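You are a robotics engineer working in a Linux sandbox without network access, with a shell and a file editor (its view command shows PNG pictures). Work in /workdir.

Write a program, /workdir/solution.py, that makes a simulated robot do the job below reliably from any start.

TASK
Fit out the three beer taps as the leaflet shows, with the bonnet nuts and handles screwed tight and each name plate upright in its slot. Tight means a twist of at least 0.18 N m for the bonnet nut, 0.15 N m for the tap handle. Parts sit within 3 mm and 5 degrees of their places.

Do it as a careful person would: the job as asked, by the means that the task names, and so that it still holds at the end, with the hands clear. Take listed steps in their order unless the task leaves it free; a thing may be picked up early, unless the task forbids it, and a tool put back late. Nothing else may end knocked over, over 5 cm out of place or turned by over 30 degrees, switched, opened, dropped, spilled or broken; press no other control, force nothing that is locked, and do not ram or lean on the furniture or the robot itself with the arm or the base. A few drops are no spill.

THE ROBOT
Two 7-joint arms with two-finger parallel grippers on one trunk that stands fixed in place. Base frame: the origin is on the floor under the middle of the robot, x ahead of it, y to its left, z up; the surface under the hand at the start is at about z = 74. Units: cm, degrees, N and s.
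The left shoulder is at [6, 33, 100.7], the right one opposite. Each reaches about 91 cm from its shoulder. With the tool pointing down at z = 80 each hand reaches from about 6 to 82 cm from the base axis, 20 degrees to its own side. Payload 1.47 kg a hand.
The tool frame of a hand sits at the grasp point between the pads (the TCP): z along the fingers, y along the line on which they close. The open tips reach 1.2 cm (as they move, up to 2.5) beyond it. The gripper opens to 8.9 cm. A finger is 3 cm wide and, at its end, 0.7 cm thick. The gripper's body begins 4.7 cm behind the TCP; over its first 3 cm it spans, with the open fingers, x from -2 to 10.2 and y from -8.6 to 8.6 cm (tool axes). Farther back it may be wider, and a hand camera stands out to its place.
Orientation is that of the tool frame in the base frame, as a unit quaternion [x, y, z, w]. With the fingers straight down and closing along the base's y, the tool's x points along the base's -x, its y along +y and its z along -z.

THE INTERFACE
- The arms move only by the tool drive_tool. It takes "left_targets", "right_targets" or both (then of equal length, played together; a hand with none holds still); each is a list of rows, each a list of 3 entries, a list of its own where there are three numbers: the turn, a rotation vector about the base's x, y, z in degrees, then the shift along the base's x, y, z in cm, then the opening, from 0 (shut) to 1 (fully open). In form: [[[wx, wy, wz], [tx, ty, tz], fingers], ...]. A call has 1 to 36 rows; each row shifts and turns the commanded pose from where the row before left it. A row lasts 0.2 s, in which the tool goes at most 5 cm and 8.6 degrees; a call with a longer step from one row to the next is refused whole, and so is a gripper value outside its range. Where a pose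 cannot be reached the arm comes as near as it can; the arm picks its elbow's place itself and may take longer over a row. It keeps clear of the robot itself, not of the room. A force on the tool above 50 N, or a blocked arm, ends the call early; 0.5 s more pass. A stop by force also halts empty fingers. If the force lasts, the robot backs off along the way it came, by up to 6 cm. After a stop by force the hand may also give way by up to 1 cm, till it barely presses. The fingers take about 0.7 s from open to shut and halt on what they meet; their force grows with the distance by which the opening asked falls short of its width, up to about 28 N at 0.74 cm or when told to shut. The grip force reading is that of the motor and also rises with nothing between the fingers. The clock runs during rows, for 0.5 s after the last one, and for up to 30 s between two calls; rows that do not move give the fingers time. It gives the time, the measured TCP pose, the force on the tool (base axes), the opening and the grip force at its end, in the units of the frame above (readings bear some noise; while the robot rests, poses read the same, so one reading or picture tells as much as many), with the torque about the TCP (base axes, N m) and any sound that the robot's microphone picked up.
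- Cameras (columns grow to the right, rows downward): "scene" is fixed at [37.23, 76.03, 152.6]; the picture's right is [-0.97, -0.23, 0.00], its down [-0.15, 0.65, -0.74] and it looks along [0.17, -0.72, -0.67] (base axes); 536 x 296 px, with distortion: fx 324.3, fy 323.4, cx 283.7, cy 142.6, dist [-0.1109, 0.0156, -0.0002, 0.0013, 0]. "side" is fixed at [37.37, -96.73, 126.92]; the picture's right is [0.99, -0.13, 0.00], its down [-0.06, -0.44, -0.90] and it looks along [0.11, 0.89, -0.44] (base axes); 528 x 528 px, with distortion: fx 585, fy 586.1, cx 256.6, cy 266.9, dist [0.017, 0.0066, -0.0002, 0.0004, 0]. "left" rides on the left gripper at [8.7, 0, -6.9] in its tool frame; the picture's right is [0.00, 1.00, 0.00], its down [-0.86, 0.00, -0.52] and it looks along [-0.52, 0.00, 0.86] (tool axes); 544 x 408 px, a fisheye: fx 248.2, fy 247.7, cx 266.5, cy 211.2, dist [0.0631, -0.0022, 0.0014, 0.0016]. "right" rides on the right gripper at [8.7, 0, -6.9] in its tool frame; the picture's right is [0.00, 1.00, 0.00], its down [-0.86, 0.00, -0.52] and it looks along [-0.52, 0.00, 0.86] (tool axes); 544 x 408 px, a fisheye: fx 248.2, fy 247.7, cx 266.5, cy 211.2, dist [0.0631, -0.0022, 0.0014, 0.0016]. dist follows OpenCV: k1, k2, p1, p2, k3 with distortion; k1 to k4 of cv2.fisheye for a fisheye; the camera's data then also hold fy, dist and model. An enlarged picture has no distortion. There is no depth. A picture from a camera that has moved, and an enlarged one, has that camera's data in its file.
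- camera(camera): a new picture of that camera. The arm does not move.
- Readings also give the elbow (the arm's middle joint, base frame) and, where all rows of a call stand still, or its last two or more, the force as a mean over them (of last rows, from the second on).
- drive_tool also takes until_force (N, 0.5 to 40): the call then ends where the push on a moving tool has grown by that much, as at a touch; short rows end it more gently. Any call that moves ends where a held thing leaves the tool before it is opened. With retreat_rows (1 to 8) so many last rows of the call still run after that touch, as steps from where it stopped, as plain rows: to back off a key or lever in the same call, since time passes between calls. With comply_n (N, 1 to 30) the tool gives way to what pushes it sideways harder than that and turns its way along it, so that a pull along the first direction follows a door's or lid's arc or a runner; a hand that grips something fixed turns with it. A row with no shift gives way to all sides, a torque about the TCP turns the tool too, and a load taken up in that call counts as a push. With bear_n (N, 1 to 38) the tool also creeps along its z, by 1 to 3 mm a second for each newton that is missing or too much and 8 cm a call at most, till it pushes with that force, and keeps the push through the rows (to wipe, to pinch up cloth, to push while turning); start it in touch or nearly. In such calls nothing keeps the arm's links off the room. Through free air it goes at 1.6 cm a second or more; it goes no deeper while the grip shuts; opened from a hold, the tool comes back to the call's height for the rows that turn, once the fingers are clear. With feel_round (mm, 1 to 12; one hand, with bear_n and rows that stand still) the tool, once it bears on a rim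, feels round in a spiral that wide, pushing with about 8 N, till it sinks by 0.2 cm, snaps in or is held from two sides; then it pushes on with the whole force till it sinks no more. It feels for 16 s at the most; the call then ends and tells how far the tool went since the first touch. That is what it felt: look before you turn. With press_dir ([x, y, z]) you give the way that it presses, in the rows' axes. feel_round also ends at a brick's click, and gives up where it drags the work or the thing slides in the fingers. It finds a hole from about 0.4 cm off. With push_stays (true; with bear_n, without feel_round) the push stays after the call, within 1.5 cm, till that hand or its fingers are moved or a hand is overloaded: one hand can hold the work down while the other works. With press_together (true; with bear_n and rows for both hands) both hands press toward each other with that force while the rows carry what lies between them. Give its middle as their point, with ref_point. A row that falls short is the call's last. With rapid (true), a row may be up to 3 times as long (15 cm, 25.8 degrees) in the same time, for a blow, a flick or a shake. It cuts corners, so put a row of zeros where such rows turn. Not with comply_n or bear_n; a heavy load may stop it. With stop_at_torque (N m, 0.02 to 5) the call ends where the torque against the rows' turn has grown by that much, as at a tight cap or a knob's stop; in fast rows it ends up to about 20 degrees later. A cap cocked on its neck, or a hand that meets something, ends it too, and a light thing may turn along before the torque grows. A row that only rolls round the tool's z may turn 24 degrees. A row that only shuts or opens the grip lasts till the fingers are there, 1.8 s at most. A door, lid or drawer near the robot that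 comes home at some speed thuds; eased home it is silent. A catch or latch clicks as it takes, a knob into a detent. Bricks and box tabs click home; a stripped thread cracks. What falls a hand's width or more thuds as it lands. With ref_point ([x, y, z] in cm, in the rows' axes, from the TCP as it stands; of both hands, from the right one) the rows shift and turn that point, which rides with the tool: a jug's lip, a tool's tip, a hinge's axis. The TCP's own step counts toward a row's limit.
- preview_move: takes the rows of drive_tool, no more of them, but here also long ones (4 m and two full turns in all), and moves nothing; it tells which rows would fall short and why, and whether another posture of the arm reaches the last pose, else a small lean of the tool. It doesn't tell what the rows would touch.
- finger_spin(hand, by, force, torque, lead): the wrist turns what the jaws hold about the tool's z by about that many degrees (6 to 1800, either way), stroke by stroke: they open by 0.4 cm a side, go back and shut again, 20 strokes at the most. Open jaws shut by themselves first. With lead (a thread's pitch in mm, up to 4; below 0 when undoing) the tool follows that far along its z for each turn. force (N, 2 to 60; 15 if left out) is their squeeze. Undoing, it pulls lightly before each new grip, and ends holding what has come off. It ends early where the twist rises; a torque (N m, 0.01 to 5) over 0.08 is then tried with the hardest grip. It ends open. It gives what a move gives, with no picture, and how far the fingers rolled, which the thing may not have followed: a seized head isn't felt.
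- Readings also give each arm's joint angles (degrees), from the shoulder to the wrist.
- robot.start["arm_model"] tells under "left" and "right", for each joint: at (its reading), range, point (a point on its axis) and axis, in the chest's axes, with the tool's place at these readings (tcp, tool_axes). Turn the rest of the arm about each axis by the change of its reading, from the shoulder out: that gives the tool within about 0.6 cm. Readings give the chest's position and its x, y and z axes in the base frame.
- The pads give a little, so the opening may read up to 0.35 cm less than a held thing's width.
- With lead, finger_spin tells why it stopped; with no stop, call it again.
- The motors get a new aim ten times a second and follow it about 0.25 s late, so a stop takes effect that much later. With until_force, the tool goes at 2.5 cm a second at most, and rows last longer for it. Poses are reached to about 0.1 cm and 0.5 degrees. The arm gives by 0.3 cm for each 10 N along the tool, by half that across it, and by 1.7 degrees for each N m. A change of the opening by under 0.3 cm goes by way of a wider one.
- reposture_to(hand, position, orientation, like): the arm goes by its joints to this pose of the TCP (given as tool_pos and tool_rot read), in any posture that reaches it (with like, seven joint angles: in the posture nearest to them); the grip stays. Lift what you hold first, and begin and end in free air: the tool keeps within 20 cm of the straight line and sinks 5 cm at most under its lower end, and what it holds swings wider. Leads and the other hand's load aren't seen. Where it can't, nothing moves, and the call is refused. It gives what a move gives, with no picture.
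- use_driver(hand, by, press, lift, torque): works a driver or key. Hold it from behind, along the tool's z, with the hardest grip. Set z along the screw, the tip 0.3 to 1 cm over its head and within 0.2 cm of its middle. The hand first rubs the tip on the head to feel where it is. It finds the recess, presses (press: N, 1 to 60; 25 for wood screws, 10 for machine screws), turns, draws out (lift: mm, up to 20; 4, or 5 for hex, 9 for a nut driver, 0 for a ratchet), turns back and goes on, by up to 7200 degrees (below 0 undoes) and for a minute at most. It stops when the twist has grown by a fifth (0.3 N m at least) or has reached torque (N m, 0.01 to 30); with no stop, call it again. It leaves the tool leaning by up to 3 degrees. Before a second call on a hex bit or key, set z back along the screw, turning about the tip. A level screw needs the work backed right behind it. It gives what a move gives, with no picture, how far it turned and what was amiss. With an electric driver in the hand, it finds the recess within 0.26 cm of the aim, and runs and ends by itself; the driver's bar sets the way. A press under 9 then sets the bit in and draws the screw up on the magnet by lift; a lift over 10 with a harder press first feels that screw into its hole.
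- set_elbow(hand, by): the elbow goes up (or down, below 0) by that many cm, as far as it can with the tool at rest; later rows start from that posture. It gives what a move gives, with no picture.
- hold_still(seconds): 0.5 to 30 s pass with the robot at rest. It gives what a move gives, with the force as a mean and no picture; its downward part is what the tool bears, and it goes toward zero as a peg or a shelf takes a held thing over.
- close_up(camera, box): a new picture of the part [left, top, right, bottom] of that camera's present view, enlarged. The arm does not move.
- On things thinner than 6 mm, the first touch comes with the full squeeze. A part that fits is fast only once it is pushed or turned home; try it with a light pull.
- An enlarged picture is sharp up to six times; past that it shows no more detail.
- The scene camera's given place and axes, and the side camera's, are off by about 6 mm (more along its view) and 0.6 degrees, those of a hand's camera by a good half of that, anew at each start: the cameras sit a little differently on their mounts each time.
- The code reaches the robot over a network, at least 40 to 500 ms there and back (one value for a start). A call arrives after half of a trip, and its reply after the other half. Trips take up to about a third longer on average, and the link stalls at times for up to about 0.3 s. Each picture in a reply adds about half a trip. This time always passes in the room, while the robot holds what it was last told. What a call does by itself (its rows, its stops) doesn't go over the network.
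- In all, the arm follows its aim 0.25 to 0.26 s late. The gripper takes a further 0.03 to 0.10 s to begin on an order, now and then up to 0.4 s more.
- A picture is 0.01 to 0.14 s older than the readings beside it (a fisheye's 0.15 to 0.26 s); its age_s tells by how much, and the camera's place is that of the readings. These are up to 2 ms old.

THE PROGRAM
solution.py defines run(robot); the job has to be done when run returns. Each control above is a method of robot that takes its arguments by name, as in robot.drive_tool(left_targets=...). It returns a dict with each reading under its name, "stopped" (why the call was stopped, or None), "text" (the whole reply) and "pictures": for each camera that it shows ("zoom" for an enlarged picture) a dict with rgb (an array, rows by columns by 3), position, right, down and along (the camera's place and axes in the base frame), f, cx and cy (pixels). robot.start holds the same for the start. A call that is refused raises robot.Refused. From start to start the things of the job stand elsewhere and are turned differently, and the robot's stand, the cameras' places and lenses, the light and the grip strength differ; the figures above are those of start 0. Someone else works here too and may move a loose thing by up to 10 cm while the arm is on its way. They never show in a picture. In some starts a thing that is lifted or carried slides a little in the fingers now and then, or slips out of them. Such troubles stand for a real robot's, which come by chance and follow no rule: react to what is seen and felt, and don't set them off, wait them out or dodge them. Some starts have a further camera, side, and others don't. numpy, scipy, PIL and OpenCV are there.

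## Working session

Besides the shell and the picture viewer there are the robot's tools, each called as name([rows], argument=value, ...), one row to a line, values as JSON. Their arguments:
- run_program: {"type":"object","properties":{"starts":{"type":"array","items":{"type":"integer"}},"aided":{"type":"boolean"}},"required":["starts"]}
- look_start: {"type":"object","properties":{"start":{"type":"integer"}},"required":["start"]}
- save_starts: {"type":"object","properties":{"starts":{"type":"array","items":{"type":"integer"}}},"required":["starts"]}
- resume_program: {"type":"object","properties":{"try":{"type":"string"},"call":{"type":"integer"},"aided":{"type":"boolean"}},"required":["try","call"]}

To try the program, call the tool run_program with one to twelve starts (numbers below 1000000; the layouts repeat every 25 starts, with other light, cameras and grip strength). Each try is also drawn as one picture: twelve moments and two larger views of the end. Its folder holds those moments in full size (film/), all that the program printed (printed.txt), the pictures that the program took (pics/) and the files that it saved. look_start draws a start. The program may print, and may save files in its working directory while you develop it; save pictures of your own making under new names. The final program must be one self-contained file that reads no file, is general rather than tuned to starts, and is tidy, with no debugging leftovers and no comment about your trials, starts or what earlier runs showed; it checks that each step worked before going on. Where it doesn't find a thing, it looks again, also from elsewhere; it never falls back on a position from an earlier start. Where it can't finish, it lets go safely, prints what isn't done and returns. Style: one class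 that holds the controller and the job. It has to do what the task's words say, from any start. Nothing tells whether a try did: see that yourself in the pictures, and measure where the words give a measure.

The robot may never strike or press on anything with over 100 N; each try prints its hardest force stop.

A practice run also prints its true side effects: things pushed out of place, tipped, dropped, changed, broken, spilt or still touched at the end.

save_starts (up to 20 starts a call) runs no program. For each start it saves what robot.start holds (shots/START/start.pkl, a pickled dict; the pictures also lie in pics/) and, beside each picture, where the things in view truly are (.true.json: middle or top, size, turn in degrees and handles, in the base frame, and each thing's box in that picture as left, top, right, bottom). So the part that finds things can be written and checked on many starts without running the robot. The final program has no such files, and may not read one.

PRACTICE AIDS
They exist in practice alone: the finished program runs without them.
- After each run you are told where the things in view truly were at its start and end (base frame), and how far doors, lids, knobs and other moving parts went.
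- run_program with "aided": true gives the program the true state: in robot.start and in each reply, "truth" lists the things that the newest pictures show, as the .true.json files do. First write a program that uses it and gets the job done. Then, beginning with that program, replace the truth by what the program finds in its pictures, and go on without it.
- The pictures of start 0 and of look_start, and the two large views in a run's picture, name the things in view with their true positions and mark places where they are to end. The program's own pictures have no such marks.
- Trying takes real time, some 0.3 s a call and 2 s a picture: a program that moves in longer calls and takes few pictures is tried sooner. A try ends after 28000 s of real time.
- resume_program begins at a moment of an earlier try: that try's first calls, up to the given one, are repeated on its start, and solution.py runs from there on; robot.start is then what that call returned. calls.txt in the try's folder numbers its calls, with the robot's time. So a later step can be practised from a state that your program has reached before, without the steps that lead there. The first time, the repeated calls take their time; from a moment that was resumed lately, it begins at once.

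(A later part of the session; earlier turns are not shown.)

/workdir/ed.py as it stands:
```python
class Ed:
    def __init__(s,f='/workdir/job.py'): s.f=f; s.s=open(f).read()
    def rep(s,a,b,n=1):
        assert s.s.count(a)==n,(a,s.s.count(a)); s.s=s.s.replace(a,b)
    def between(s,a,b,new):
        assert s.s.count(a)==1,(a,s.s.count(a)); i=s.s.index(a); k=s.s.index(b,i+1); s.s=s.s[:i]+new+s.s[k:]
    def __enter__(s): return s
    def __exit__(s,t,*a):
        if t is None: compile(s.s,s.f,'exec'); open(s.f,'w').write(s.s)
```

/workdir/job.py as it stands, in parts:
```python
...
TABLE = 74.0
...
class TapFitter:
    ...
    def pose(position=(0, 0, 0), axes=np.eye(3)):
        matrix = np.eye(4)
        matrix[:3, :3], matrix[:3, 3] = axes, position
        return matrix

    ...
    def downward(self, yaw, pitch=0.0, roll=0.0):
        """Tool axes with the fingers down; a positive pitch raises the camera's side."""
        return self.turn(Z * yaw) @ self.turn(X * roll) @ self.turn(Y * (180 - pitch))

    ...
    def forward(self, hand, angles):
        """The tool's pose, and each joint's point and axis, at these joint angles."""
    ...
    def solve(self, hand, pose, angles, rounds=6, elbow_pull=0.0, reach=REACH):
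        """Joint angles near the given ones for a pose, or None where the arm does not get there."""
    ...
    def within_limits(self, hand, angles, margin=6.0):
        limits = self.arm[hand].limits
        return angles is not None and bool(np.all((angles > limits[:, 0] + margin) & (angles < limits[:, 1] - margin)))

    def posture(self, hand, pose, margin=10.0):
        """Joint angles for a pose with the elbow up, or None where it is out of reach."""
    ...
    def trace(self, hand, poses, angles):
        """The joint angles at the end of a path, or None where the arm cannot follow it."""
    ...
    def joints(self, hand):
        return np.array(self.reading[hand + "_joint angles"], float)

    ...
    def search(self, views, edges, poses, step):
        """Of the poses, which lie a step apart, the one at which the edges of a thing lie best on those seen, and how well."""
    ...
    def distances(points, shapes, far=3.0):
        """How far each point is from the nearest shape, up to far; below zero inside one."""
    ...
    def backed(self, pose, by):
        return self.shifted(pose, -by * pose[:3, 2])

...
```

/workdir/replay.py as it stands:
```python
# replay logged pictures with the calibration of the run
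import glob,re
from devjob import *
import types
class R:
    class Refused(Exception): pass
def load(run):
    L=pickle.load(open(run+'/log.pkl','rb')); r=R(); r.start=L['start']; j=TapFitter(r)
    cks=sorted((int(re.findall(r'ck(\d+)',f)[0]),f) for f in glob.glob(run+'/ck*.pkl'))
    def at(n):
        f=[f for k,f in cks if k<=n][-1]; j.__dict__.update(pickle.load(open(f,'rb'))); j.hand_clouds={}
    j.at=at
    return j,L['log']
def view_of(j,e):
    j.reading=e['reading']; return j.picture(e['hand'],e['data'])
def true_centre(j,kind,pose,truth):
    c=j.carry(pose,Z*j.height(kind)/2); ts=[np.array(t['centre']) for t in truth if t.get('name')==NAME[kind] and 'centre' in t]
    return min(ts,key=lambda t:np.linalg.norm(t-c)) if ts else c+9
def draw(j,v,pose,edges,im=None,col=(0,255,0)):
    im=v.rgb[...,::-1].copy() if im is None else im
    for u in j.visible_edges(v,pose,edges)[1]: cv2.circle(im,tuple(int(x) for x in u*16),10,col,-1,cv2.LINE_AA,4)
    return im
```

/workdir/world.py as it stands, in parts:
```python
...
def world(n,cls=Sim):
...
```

```bash
cd /workdir; cat > t32.py <<'EOF'
from world import *
j=world(0)
for x in (40,55,68):
  for yaw,pitch in ((0,0),(180,30),(180,45),(180,65),(180,90),(0,30),(0,45),(0,65),(90,45),(90,65),(-90,65)):
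    T=j.pose([x,0,78],j.downward(yaw,pitch)); q=j.posture('left',T)
    if q is None: continue
    _,P,A=j.forward('left',q); print(x,yaw,pitch,'z',T[:3,2].round(2),'q',q.round(),'wrist',P[5].round(),'j7',P[6].round(),'elbow',P[3].round())
print(j.arm['left'].limits)
EOF
python3 t32.py; grep -h "drive_" runs/02[2-4]*/log.txt | python3 -c "
import sys,re,numpy as np
L=[]
for l in sys.stdin:
    m=re.search(r'rel\[(.*?)\] z\[(.*?)\]',l); p=np.array(m[1].split(),float); z=np.array(m[2].split(),float)
    if p[2]<12 and z[2]>-.8: L.append((round(np.degrees(np.arccos(-z[2]))/5)*5,round(z[0],1),round(p[2]/3)*3))
import collections; print(sorted(collections.Counter(L).items()))"
```

```text
40 0 0 z [-0.  0. -1.] q [  44.   18.   -0.  128.   -0.   34. -136.] wrist [ 35.   5. 103.] j7 [40.  0. 93.] elbow [ 16.  23. 127.]
40 180 30 z [-0.5  -0.   -0.87] q [ 36.  34.   1. 102.  18.  70.  26.] wrist [ 46.   3. 103.] j7 [47.  0. 91.] elbow [ 23.  21. 122.]
40 180 45 z [-0.71 -0.   -0.71] q [32. 46.  0. 86. 22. 88. 24.] wrist [ 53.   3. 100.] j7 [51.  0. 89.] elbow [ 27.  20. 117.]
40 180 65 z [-0.91 -0.   -0.42] q [ 28.  65.   2.  61.  27. 113.  26.] wrist [59.  3. 95.] j7 [54.  0. 84.] elbow [ 31.  19. 108.]
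40 0 30 z [ 0.5   0.   -0.87] q [ 49.  15.  -3. 137. -73.  22. -65.] wrist [ 30.   7. 101.] j7 [32.  0. 91.] elbow [ 15.  23. 128.]
40 0 45 z [ 0.71  0.   -0.71] q [ 50.  17.   4. 138. -98.  36. -37.] wrist [ 27.   5. 100.] j7 [29. -0. 89.] elbow [ 14.  23. 127.]
40 0 65 z [ 0.91  0.   -0.42] q [  55.   24.    9.  140. -108.   62.  -19.] wrist [21.  2. 95.] j7 [26.  0. 84.] elbow [ 15.  19. 125.]
40 90 45 z [ 0.    0.71 -0.71] q [ 56.  45.  -1.  87. -23.  87. -25.] wrist [ 37. -13. 100.] j7 [ 40. -11.  89.] elbow [ 20.  13. 118.]
40 90 65 z [ 0.    0.91 -0.42] q [ 61.  64.  -2.  63. -28. 111. -27.] wrist [ 37. -19.  95.] j7 [ 40. -14.  84.] elbow [ 20.   8. 109.]
40 -90 65 z [ 0.   -0.91 -0.42] q [ 31.  24.  -8. 139. 106.  62.  19.] wrist [37. 19. 95.] j7 [40. 14. 84.] elbow [ 21.  25. 125.]
55 0 0 z [-0.  0. -1.] q [  34.   36.   -0.   98.    0.   45. -146.] wrist [ 49.   4. 103.] j7 [55.  0. 93.] elbow [ 24.  21. 121.]
55 180 30 z [-0.5  -0.   -0.87] q [27. 62.  2. 52. 12. 93. 26.] wrist [ 61.   3. 103.] j7 [62.  0. 91.] elbow [ 31.  20. 110.]
55 0 30 z [ 0.5   0.   -0.87] q [ 49.  30. -15. 118. -50.  13. -95.] wrist [42.  8. 99.] j7 [48.  0. 91.] elbow [ 20.  19. 123.]
55 0 45 z [ 0.71  0.   -0.71] q [ 51.  31. -15. 116. -98.  20. -48.] wrist [41.  6. 99.] j7 [44.  0. 89.] elbow [ 19.  19. 123.]
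55 0 65 z [ 0.91  0.   -0.42] q [  45.   33.   -0.  122. -121.   49.  -24.] wrist [36.  3. 95.] j7 [41.  0. 84.] elbow [ 20.  18. 122.]
55 90 45 z [ 0.    0.71 -0.71] q [ 48.  70.  -4.  43. -27. 101. -41.] wrist [ 50. -13.  99.] j7 [ 55. -11.  89.] elbow [ 26.  11. 106.]
55 -90 65 z [ 0.   -0.91 -0.42] q [ 12.  40.   6. 110.  88.  58.  34.] wrist [51. 20. 94.] j7 [55. 14. 84.] elbow [ 28.  28. 120.]
68 0 0 z [-0.  0. -1.] q [  28.   61.   -0.   54.    0.   65. -152.] wrist [ 61.   4. 103.] j7 [68.  0. 93.] elbow [ 31.  20. 110.]
68 0 30 z [ 0.5   0.   -0.87] q [  38.   46.  -11.   93.  -26.   18. -125.] wrist [52.  6. 97.] j7 [60.  0. 91.] elbow [ 26.  19. 117.]
68 0 45 z [ 0.71  0.   -0.71] q [ 54.  50. -33.  96. -58.   3. -83.] wrist [51.  8. 96.] j7 [57.  0. 89.] elbow [ 23.  14. 116.]
68 0 65 z [ 0.91  0.   -0.42] q [  47.   48.  -16.   96. -121.   31.  -26.] wrist [49.  3. 95.] j7 [54.  0. 84.] elbow [ 24.  16. 117.]
68 -90 65 z [ 0.   -0.91 -0.42] q [ 5. 59. 12. 76. 71. 58. 52.] wrist [62. 20. 93.] j7 [68. 14. 84.] elbow [ 34.  29. 111.]
[[-175.  175.]
 [-116.  118.]
 [-175.  175.]
 [  -3.  181.]
 [-175.  175.]
 [ -95.  178.]
 [-175.  175.]]
[((40, np.float64(-0.0), 3), 4), ((40, np.float64(-0.0), 6), 3), ((40, np.float64(-0.0), 9), 3), ((40, np.float64(0.6), 3), 37), ((40, np.float64(0.6), 6), 12), ((40, np.float64(0.6), 9), 14), ((40, np.float64(0.7), 3), 4), ((40, np.float64(0.7), 6), 2), ((40, np.float64(0.7), 9), 3), ((45, np.float64(0.5), 12), 1), ((45, np.float64(0.7), 6), 5), ((45, np.float64(0.7), 9), 2), ((45, np.float64(0.7), 12), 1), ((50, np.float64(0.7), 3), 3), ((50, np.float64(0.7), 6), 3), ((50, np.float64(0.7), 9), 2), ((50, np.float64(0.7), 12), 2), ((50, np.float64(0.8), 3), 16), ((50, np.float64(0.8), 6), 5), ((50, np.float64(0.8), 9), 4), ((55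, np.float64(-0.1), 9), 1), ((55, np.float64(0.7), 9), 1), ((55, np.float64(0.7), 12), 1), ((55, np.float64(0.8), 3), 4), ((55, np.float64(0.8), 9), 2), ((55, np.float64(0.8), 12), 1), ((70, np.float64(1.0), 6), 1), ((75, np.float64(0.8), 3), 1), ((80, np.float64(1.0), 3), 1)]
```

View /workdir/start0/pics/000_side.png

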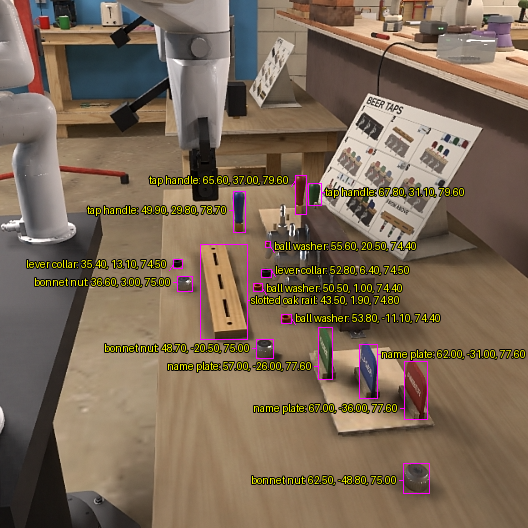

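```bash
cd /workdir; cat > t32.py <<'EOF'
from replay import *
for run in sorted(glob.glob('runs/02[2-5]*')):
    try: j,L=load(run)
    except Exception as e: continue
    rows=[]
    for l in open(run+'/log.txt'):
        m=re.search(r'#(\d+) .* (?:drive_|repost) ([lr]) .*rel\[(.*?)\] z\[(.*?)\].* j\[(.*?)\]',l)
        if not m: continue
        q=np.array(m[5].split(),float); P=j.forward({'l':'left','r':'right'}[m[2]],q)[1]
        rows.append((P[5][2]-TABLE,int(m[1]),q[4],q[5],np.degrees(np.arccos(-float(m[4].split()[2]))),float(m[3].split()[2])))
    rows.sort(); print(run,np.round(rows[0],1))
EOF
python3 t32.py
```

```text
runs/022_start0 [  26.3   49.  -175.    15.    42.3    3.2]
runs/022_start1 [27.1 45.  16.  58.   0.   2.9]
runs/022_start14 [ 17.3  66.   22.  -44.   42.3   3.4]
runs/022_start17 [  22.9   61.  -108.    54.    51.7    3.8]
runs/022_start2 [  25.3   48.  -102.    27.    41.4    3.1]
runs/022_start20 [ 20.7  39.  -23.    7.   54.5   4.1]
runs/022_start23 [27.2 67.  24.  53.   0.   2.5]
runs/022_start5 [ 17.8  74.   -5.  -20.   41.4   3.3]
runs/023_start10 [ 7.9 70.  24.  -6.  79.   3.4]
runs/023_start18 [ 24.1  52.  -46.   16.   33.9   3.8]
runs/024_start1 [ 24.6 468.  -77.   74.   87.1  19.7]
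runs/024_start10 [  9.3 549.   70.  -32.   98.6  19.8]
runs/024_start12 [26.5 50.   2.  11.  11.5  4.2]
runs/024_start14 [ 23.2 309.   54.   49.   29.5   3.3]
runs/024_start18 [22.1 48.  13.  55.  41.4  3.9]
runs/024_start19 [ 20.5 323.    6.   34.   30.7   3.5]
runs/024_start24 [ 23.6 115.   12.    4.   29.5   5.5]
runs/024_start5 [ 16.  128.    0.  -41.   42.3   3.1]
runs/025_start0 [ 23.  158.  -43.  -34.   40.5   6. ]
runs/025_start13 [ 26.9 267.   63.   32.   29.5   3.2]
runs/025_start16 [ 26.  254.  -48.    7.   37.8   5.6]
runs/025_start2 [  25.6   63.  -101.    38.    30.7    5.5]
runs/025_start22 [ 24.4 215.  -55.  -35.   36.9   5.8]
runs/025_start3 [ 17.8 357.  -25.  -50.   50.9   7.5]
runs/025_start4 [ 22.  160.   13.   37.   29.5   3.3]
runs/025_start6 [ 21.  161.  -29.  -47.   55.2  11.3]
```

```bash
cd /workdir; cat > e1.py <<'EOF'
from ed import Ed
with Ed() as e:
    e.between('    def trace(self, hand, poses, angles):','    # ------------------------------------------------------------------ moving','''    def can_follow(self, hand, poses, shapes):
        """Whether the arm can follow a path from where it stands, with its wrist clear of the shapes."""
        angles = self.joints(hand)
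        points = self.forward(hand, angles)[1]
        wrists = [points[5]]
        for pose in poses:
            angles = self.solve(hand, pose, angles, reach=max(REACH, np.linalg.norm(points[5] - points[1]) + 0.1))
            if not self.within_limits(hand, angles, margin=1.0):
                return False
            wrists.append(self.forward(hand, angles)[1][5])
        gaps = self.distances(np.array(wrists), shapes, WRIST_ROOM)
        return gaps.min() > gaps[0] - 0.5

''')
    e.rep("if self.trace(hand, rows + beyond, self.joints(hand)) is None:","if not self.can_follow(hand, rows + beyond, shapes):")
    e.rep('''# The wrist lies behind the TCP and beside the tool's axis, and gets so far from the shoulder.
WRIST_BACK, WRIST_ASIDE, REACH = 24.7, 7.6, 64.2
''','''# The wrist lies behind the TCP and beside the tool's axis, needs so much room, and gets so far from the shoulder.
WRIST_BACK, WRIST_ASIDE, WRIST_ROOM, REACH = 24.7, 7.6, 7.0, 64.2
''')
    e.rep('''            if gaps[i] > 0.06 and all(self.posture(hand, rise(poses[i])) is not None for rise in rises[::2]):
''','''            wrist = self.backed(poses[i], WRIST_BACK)[2, 3] - WRIST_ASIDE * np.linalg.norm(poses[i][:2, 2])
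            if gaps[i] > 0.06 and wrist > TABLE + WRIST_ROOM + 2 and all(
                    self.posture(hand, rise(poses[i])) is not None for rise in rises[::2]):
''')
EOF
python3 e1.py; (timeout 560 sh -c "python3 t31.py nut 1 0 16; python3 t31.py nut 2 0 8" > /tmp/a.txt 2>&1 &  timeout 560 sh -c "python3 t31.py plate 1 0 16; python3 t31.py plate 2 0 5;  python3 t31.py plate 3 0 5; python3 t31.py washer 1 0 8"; wait); cat /tmp/a.txt
```

```text
OK   0 plate 1 0 [-17. -33.   0.] [1.  0.1] 1s sim 24 take r lean 15 | on lean 75
OK   7 plate 1 1 [ 10. -27.   0.] [ 0.9 -0.3] 1s sim 23 take r lean 15 | on lean 75
OK   10 plate 1 2 [-16.  10.   0.] [0.8 0.5] 6s sim 80 free plate [-16.06   9.78   0.25] | R | take l lean 0 | down l st 1 [-23.   6.] drop 0.0 | take r lean 15 | on lean 75
OK   14 plate 1 3 [-24. -11.   0.] [-1.   0.1] 1s sim 32 take l lean 15 | on lean 75
OK   2 plate 1 4 [-8. 19.  0.] [0.9 0.5] 4s sim 74 free plate [-7.55 18.69  0.25] | take l lean 15 | down l st 1 [-20.  -6.] drop 0.0 | take l lean 15 | on lean 75
OK   1 plate 1 5 [-26. -14.   0.] [-0.8  0.5] 1s sim 30 take r lean 15 | on lean 75
OK   19 plate 1 6 [-14. -15.   0.] [-0.7  0.7] 2s sim 67 free plate [-14.27 -14.7    0.25] | take l lean 0 | down l st 1 [-23. -12.] drop 0.0 | R | take l lean 15 | on lean 75
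OK   13 plate 1 7 [8. 8. 0.] [0.2 1. ] 4s sim 83 free plate [7.89 7.66 0.25] | R | take l lean 15 | down l st 1 [-20.  -6.] drop 0.0 | take l lean 15 | on lean 75
OK   0 plate 1 8 [ 11. -17.   0.] [ 0.2 -1. ] 4s sim 72 free plate [ 11.49 -17.47   0.25] | take r lean 0 | down r st 1 [-23.  -6.] drop 0.0 | take l lean 15 | on lean 75
OK   7 plate 1 9 [-17.  -2.   0.] [ 0.2 -1. ] 1s sim 24 take r lean 30 | on lean 60
OK   10 plate 1 10 [-20.  11.   0.] [0.6 0.8] 1s sim 23 take l lean 15 | on lean 75
OK   14 plate 1 11 [-8. -2.  0.] [1.  0.2] 15s sim 149 free plate [-8.03 -1.92  0.25] | drag True -> [-7.3 -4.8] | free plate [-7.25 -4.82  0.25] | R | drag True -> [-19.4 -11.8] | free plate [-19.38 -11.82   0.25] | R | take l lean 0 | down l st 1 [-23.  -9.] drop 0.0 | take r lean 15 | on lean 75
OK   2 plate 1 12 [ 10. -25.   0.] [0.4 0.9] 5s sim 76 free plate [  9.87 -24.59   0.25] | take r lean 0 | down r st 1 [-17. -18.] drop 0.0 | take l lean 15 | on lean 75
FAIL 1 plate 1 13 [ 6. 10.  0.] [-0.1  1. ] 31s sim 9 free plate [6.21 9.61 0.25] | drag False -> [6.2 9.6] | withdraw False -> [6.2 9.6] | SETBACK there is no way to take the plate | free plate [6.21 9.61 0.25] | drag False -> [6.2 9.6] | withdraw False -> [6.2 9.6] | SETBACK there is no way to take the plate
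OK   19 plate 1 14 [-2. -5. 12.] [ 0.1 -1. ] 3s sim 80 free plate [-2.35 -4.84 11.85] | R | take l lean 0 | down l st 1 [-23. -12.] drop 0.0 | take r lean 15 | on lean 75
OK   13 plate 1 15 [-14. -10.   0.] [ 1.  -0.2] 29s sim 112 free plate [-14.19  -9.86   0.25] | drag True -> [-19.7  -9.9] | free plate [-19.69  -9.86   0.25] | take r lean 0 | down r st 1 [-20. -15.] drop 0.0 | take l lean 15 | on lean 75
OK   0 plate 2 0 [-17. -33.   3.] [ 0.1 -1. ] 5s sim 67 free plate [-17.21 -32.75   3.  ] | take l lean 45 | down l st 1 [-23.  -6.] drop 1.3 | take l lean 15 | on lean 75
OK   7 plate 2 1 [ 10. -27.   3.] [-0.3 -0.9] 18s sim 143 free plate [ 10.02 -27.07   3.  ] | take r lean 0 | down r st 2 [-14. -24.] drop 0.0 | free plate [-14. -24.   3.] | take l lean 45 | R | down l st 1 [-20. -24.] drop 1.3 | take r lean 15 | on lean 75
OK   10 plate 2 2 [-16.  10.   3.] [ 0.5 -0.8] 16s sim 96 free plate [-16.06   9.78   3.  ] | take r lean 45 | down r st 1 [-23.   9.] drop 1.3 | take r lean 15 | on lean 75
OK   14 plate 2 3 [-19.   9.   3.] [-0.5  0.9] 11s sim 101 free plate [-18.53   9.07   3.  ] | take l lean 0 | down l st 2 [-26. -15.] drop 0.0 | free plate [-26. -15.   3.] | take l lean 45 | down l st 1 [-23. -12.] drop 1.3 | take l lean 15 | on lean 75
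OK   2 plate 2 4 [-8. 19.  3.] [ 0.5 -0.9] 10s sim 135 free plate [-7.55 18.69  3.  ] | take l lean 15 | down l st 2 [-23. -12.] drop 0.0 | free plate [-23. -12.   3.] | R | take l lean 45 | down l st 1 [-20. -18.] drop 1.3 | take r lean 15 | on lean 75
OK   0 plate 3 0 [-17. -33.   3.] [-0.  0.] 5s sim 75 free plate [-17.21 -32.75   3.  ] | take l lean 45 | down l st 1 [-23.  -6.] drop 1.3 | take r lean 15 | on lean 75
OK   7 plate 3 1 [ 10. -27.   3.] [0. 0.] 19s sim 150 free plate [ 10.02 -27.07   3.  ] | take r lean 0 | down r st 2 [-14. -24.] drop 0.0 | free plate [-14. -24.   3.] | take l lean 45 | R | down l st 1 [-20. -24.] drop 1.3 | take l lean 15 | on lean 75
OK   10 plate 3 2 [-16.  10.   3.] [-0.  0.] 18s sim 90 free plate [-16.06   9.78   3.  ] | take r lean 45 | down r st 1 [-23.   9.] drop 1.3 | take l lean 15 | on lean 75
OK   14 plate 3 3 [-19.   9.   3.] [ 0. -0.] 15s sim 98 free plate [-18.53   9.07   3.  ] | take l lean 0 | down l st 2 [-26. -15.] drop 0.0 | free plate [-26. -15.   3.] | take l lean 45 | down l st 1 [-23. -12.] drop 1.3 | take l lean 15 | on lean 75
OK   2 plate 3 4 [-8. 19.  3.] [-0.  0.] 12s sim 125 free plate [-7.55 18.69  3.  ] | take l lean 15 | down l st 2 [-23. -12.] drop 0.0 | free plate [-23. -12.   3.] | R | take l lean 45 | down l st 1 [-20. -18.] drop 1.3 | take l lean 15 | on lean 75
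OK   0 washer 1 0 [-17. -33.   1.] [1.  0.1] 8s sim 69 free washer [-17.21 -32.75   0.8 ] | R | take r lean 0 | down r st 1 [-20.  -3.] drop 0.0 | take r lean 45 | on lean 45
OK   7 washer 1 1 [ 10. -27.   1.] [ 0.9 -0.3] 9s sim 87 free washer [ 10.02 -27.07   0.8 ] | take r lean 0 | down r st 1 [-20.  -6.] drop 0.0 | take l lean 45 | on lean 45
OK   10 washer 1 2 [-16.  10.   1.] [0.8 0.5] 10s sim 79 free washer [-16.06   9.78   0.8 ] | take l lean 0 | down l st 1 [-26.   6.] drop 0.0 | R | take r lean 45 | on lean 45
OK   14 washer 1 3 [-19.   9.   1.] [-0.9 -0.5] 4s sim 29 take l lean 45 | on lean 45
OK   2 washer 1 4 [-8. 19.  1.] [0.9 0.5] 6s sim 76 free washer [-7.55 18.69  0.8 ] | take l lean 15 | down l st 1 [-20.  -9.] drop 0.0 | R | take r lean 45 | on lean 45
FAIL 1 washer 1 5 [ 4. -7.  1.] [-0.2  1. ] 17s sim 8 free washer [ 4.32 -6.66  0.8 ] | drag False -> [ 4.3 -6.7] | withdraw False -> [ 4.3 -6.7] | SETBACK there is no way to take the washer | free washer [ 4.32 -6.66  0.8 ] | drag False -> [ 4.3 -6.7] | withdraw False -> [ 4.3 -6.7] | SETBACK there is no way to take the washer
OK   19 washer 1 6 [-14. -15.   1.] [-0.7  0.7] 9s sim 24 take l lean 45 | on lean 45
OK   13 washer 1 7 [8. 8. 1.] [0.2 1. ] 11s sim 89 free washer [7.89 7.66 0.8 ] | drag True -> [8.9 7.7] | take l lean 45 | on lean 45
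OK   0 nut 1 0 [-17. -33.   1.] [1.  0.1] 2s sim 29 take r lean 15 | on lean 75
OK   7 nut 1 1 [ 10. -27.   1.] [ 0.9 -0.3] 2s sim 29 take r lean 15 | on lean 75
OK   10 nut 1 2 [-16.  10.   1.] [0.8 0.5] 8s sim 100 free nut [-16.06   9.78   1.31] | take l lean 0 | down l st 1 [-23.   9.] drop 0.0 | R | take r lean 15 | on lean 75
OK   14 nut 1 3 [-19.   9.   1.] [-0.9 -0.5] 1s sim 35 take l lean 15 | on lean 75
OK   2 nut 1 4 [-8. 19.  1.] [0.9 0.5] 4s sim 80 free nut [-7.55 18.69  1.31] | take l lean 0 | down l st 1 [-20.  -6.] drop 0.0 | R | take r lean 15 | on lean 75
FAIL 1 nut 1 5 [ 4. -7.  1.] [-0.2  1. ] 20s sim 11 free nut [ 4.32 -6.66  1.31] | drag False -> [ 4.3 -6.7] | withdraw False -> [ 4.3 -6.7] | SETBACK there is no way to take the nut | free nut [ 4.32 -6.66  1.31] | drag False -> [ 4.3 -6.7] | withdraw False -> [ 4.3 -6.7] | SETBACK there is no way to take the nut
OK   19 nut 1 6 [-14. -15.   1.] [-0.7  0.7] 1s sim 28 take l lean 45 | on lean 45
OK   13 nut 1 7 [8. 8. 1.] [0.2 1. ] 12s sim 85 free nut [7.89 7.66 1.31] | drag True -> [9.4 7.7] | take l lean 30 | on lean 60
FAIL 0 nut 1 8 [ 11. -17.   1.] [ 0.2 -1. ] 3s sim 22 free nut [ 11.49 -17.47   1.31] | drag False -> [ 11.5 -17.5] | withdraw False -> [ 11.5 -17.5] | SETBACK there is no way to take the nut | free nut [ 11.49 -17.47   1.31] | drag False -> [ 11.5 -17.5] | withdraw False -> [ 11.5 -17.5] | SETBACK there is no way to take the nut
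OK   7 nut 1 9 [-17.  -2.   1.] [ 0.2 -1. ] 1s sim 29 take r lean 30 | on lean 60
OK   10 nut 1 10 [-20.  11.   1.] [0.6 0.8] 1s sim 32 take l lean 15 | on lean 75
OK   14 nut 1 11 [-8. -2.  1.] [1.  0.2] 12s sim 132 free nut [-8.03 -1.92  1.31] | R | drag True -> [-16.7  -4.2] | free nut [-16.72  -4.25   1.31] | take r lean 0 | down r st 1 [-26. -15.] drop 0.0 | take l lean 15 | on lean 75
OK   2 nut 1 12 [ 10. -25.   1.] [0.4 0.9] 5s sim 79 free nut [  9.87 -24.59   1.31] | take r lean 0 | down r st 1 [-17. -15.] drop 0.0 | take l lean 15 | on lean 75
FAIL 1 nut 1 13 [ 6. 10.  1.] [-0.1  1. ] 11s sim 52 free nut [6.21 9.61 1.31] | drag True -> [ 9.1 -1. ] | free nut [ 9.06 -1.02  1.31] | drag False -> [ 9.1 -1. ] | withdraw False -> [ 9.1 -1. ] | SETBACK there is no way to take the nut | free nut [ 9.06 -1.02  1.31] | drag False -> [ 9.1 -1. ] | withdraw False -> [ 9.1 -1. ] | SETBACK there is no way to take the nut
OK   19 nut 1 14 [-14.   4.   1.] [ 0.6 -0.8] 4s sim 59 free nut [-13.56   3.65   1.31] | take l lean 0 | down l st 1 [-20. -12.] drop 0.0 | take l lean 15 | on lean 75
OK   13 nut 1 15 [  5. -16.   1.] [1.  0.3] 2s sim 32 take r lean 15 | on lean 75
OK   0 nut 2 0 [-17. -33.   1.] [-0. -0.] 10s sim 101 free nut [-17.21 -32.75   1.  ] | R | take r lean 45 | down r st 1 [-20.  -3.] drop 1.3 | R | take r lean 15 | on lean 75
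FAIL 7 nut 2 1 [ 10. -27.   1.] [-0.  0.] 138s sim 343 free nut [ 10.02 -27.07   1.  ] | take r lean 0 | down r st 2 [-20.  -6.] drop 0.0 | free nut [-20.  -6.   1.] | take r lean 0 | down r st 2 [-20.   0.] drop 0.0 | free nut [-20.   0.   1.] | R | take r lean 0 | down r st 2 [-20.  -6.] drop 0.0 | free nut [-20.  -6.   1.] | take r lean 0 | down r st 2 [-20.   0.] drop 0.0 | free nut [-20.   0.   1.] | take r lean 0 | down r st 2 [-20.  -6.] drop 0.0 | free nut [-20.  -6.   1.] | take r lean 0 | down r st 2 [-20.   0.] drop 0.0 | SETBACK the nut could not be brought to its seat | free nut [-20.   0.   1.] | R | take r lean 0 | down r st 2 [-20.  -6.] drop 0.0 | free nut [-20.  -6.   1.] | take r lean 0 | down r st 2 [-20.   0.] drop 0.0 | free nut [-20.   0.   1.] | take r lean 0 | down r st 2 [-20.  -6.] drop 0.0 | free nut [-20.  -6.   1.] | take r lean 0 | down r st 2 [-20.   0.] drop 0.0 | free nut [-20.   0.   1.] | R | take r lean 0 | down r st 2 [-20.  -6.] drop 0.0 | free nut [-20.  -6.   1.] | take r lean 0 | down r st 2 [-20.   0.] drop 0.0 | SETBACK the nut could not be brought to its seat
OK   10 nut 2 2 [-16.  10.   1.] [-0. -0.] 25s sim 113 free nut [-16.06   9.78   1.  ] | take l lean 0 | down l st 2 [-26.   6.] drop 0.0 | free nut [-26.   6.   1.] | R | take l lean 45 | down l st 1 [-26.  -0.] drop 1.3 | take r lean 15 | on lean 75
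OK   14 nut 2 3 [-19.   9.   1.] [0. 0.] 8s sim 84 free nut [-18.53   9.07   1.  ] | take r lean 45 | down r st 1 [-26. -15.] drop 0.4 | R | take r lean 15 | on lean 75
OK   2 nut 2 4 [-8. 19.  1.] [-0. -0.] 9s sim 77 free nut [-7.55 18.69  1.  ] | take l lean 45 | down l st 1 [-17.  -6.] drop 1.3 | R | take l lean 15 | on lean 75
FAIL 1 nut 2 5 [ 4. -7.  1.] [ 0. -0.] 39s sim 12 free nut [ 4.32 -6.66  1.  ] | drag False -> [ 4.3 -6.7] | withdraw False -> [ 4.3 -6.7] | SETBACK there is no way to take the nut | free nut [ 4.32 -6.66  1.  ] | drag False -> [ 4.3 -6.7] | withdraw False -> [ 4.3 -6.7] | SETBACK there is no way to take the nut
OK   19 nut 2 6 [-14. -15.   1.] [ 0. -0.] 8s sim 89 free nut [-14.27 -14.7    1.  ] | R | take l lean 45 | down l st 1 [-20. -15.] drop 0.4 | take l lean 15 | on lean 75
OK   13 nut 2 7 [8. 8. 1.] [-0. -0.] 12s sim 128 free nut [7.89 7.66 1.  ] | take l lean 45 | down l st 1 [-11. -18.] drop 1.3 | free nut [-11.   -18.     1.31] | take r lean 0 | down r st 1 [-17. -15.] drop 0.0 | R | take r lean 15 | on lean 75
```

```bash
cd /workdir; ls; wc -l job.py
```

```text
__pycache__
a.txt
b.txt
cal.pkl
dev2.py
devjob.py
e.py
e1.py
ed.py
fail.pkl
fail10.pkl
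fail17.pkl
fail3.pkl
fail5.pkl
fail6.pkl
fit.py
g1.pkl
g2.pkl
geo1.py
geo2.py
job.py
job_v1.py
job_v2.py
job_v3.py
lay.py
lay.txt
lib.py
mktruth.py
mont.py
o1.txt
o2.txt
off.py
parts.pkl
pics
rectg.py
replay.py
runs
shots
solution.py
start0
t1.py
t10.py
t11.py
t12.py
t13.py
t14.py
t15.py
t16.py
t17.py
t18.py
t19.py
t2.py
t20.py
t21.py
t22.py
t23.py
t24.py
t25.py
t26.py
t27.py
t28.py
t29.py
t3.py
t30.py
t31.py
t32.py
t4.py
t5.py
t6.py
t7.py
t8.py
t8.txt
t9.py
top.py
tri.py
truth.json
truth.py
world.py
1901 job.py
```

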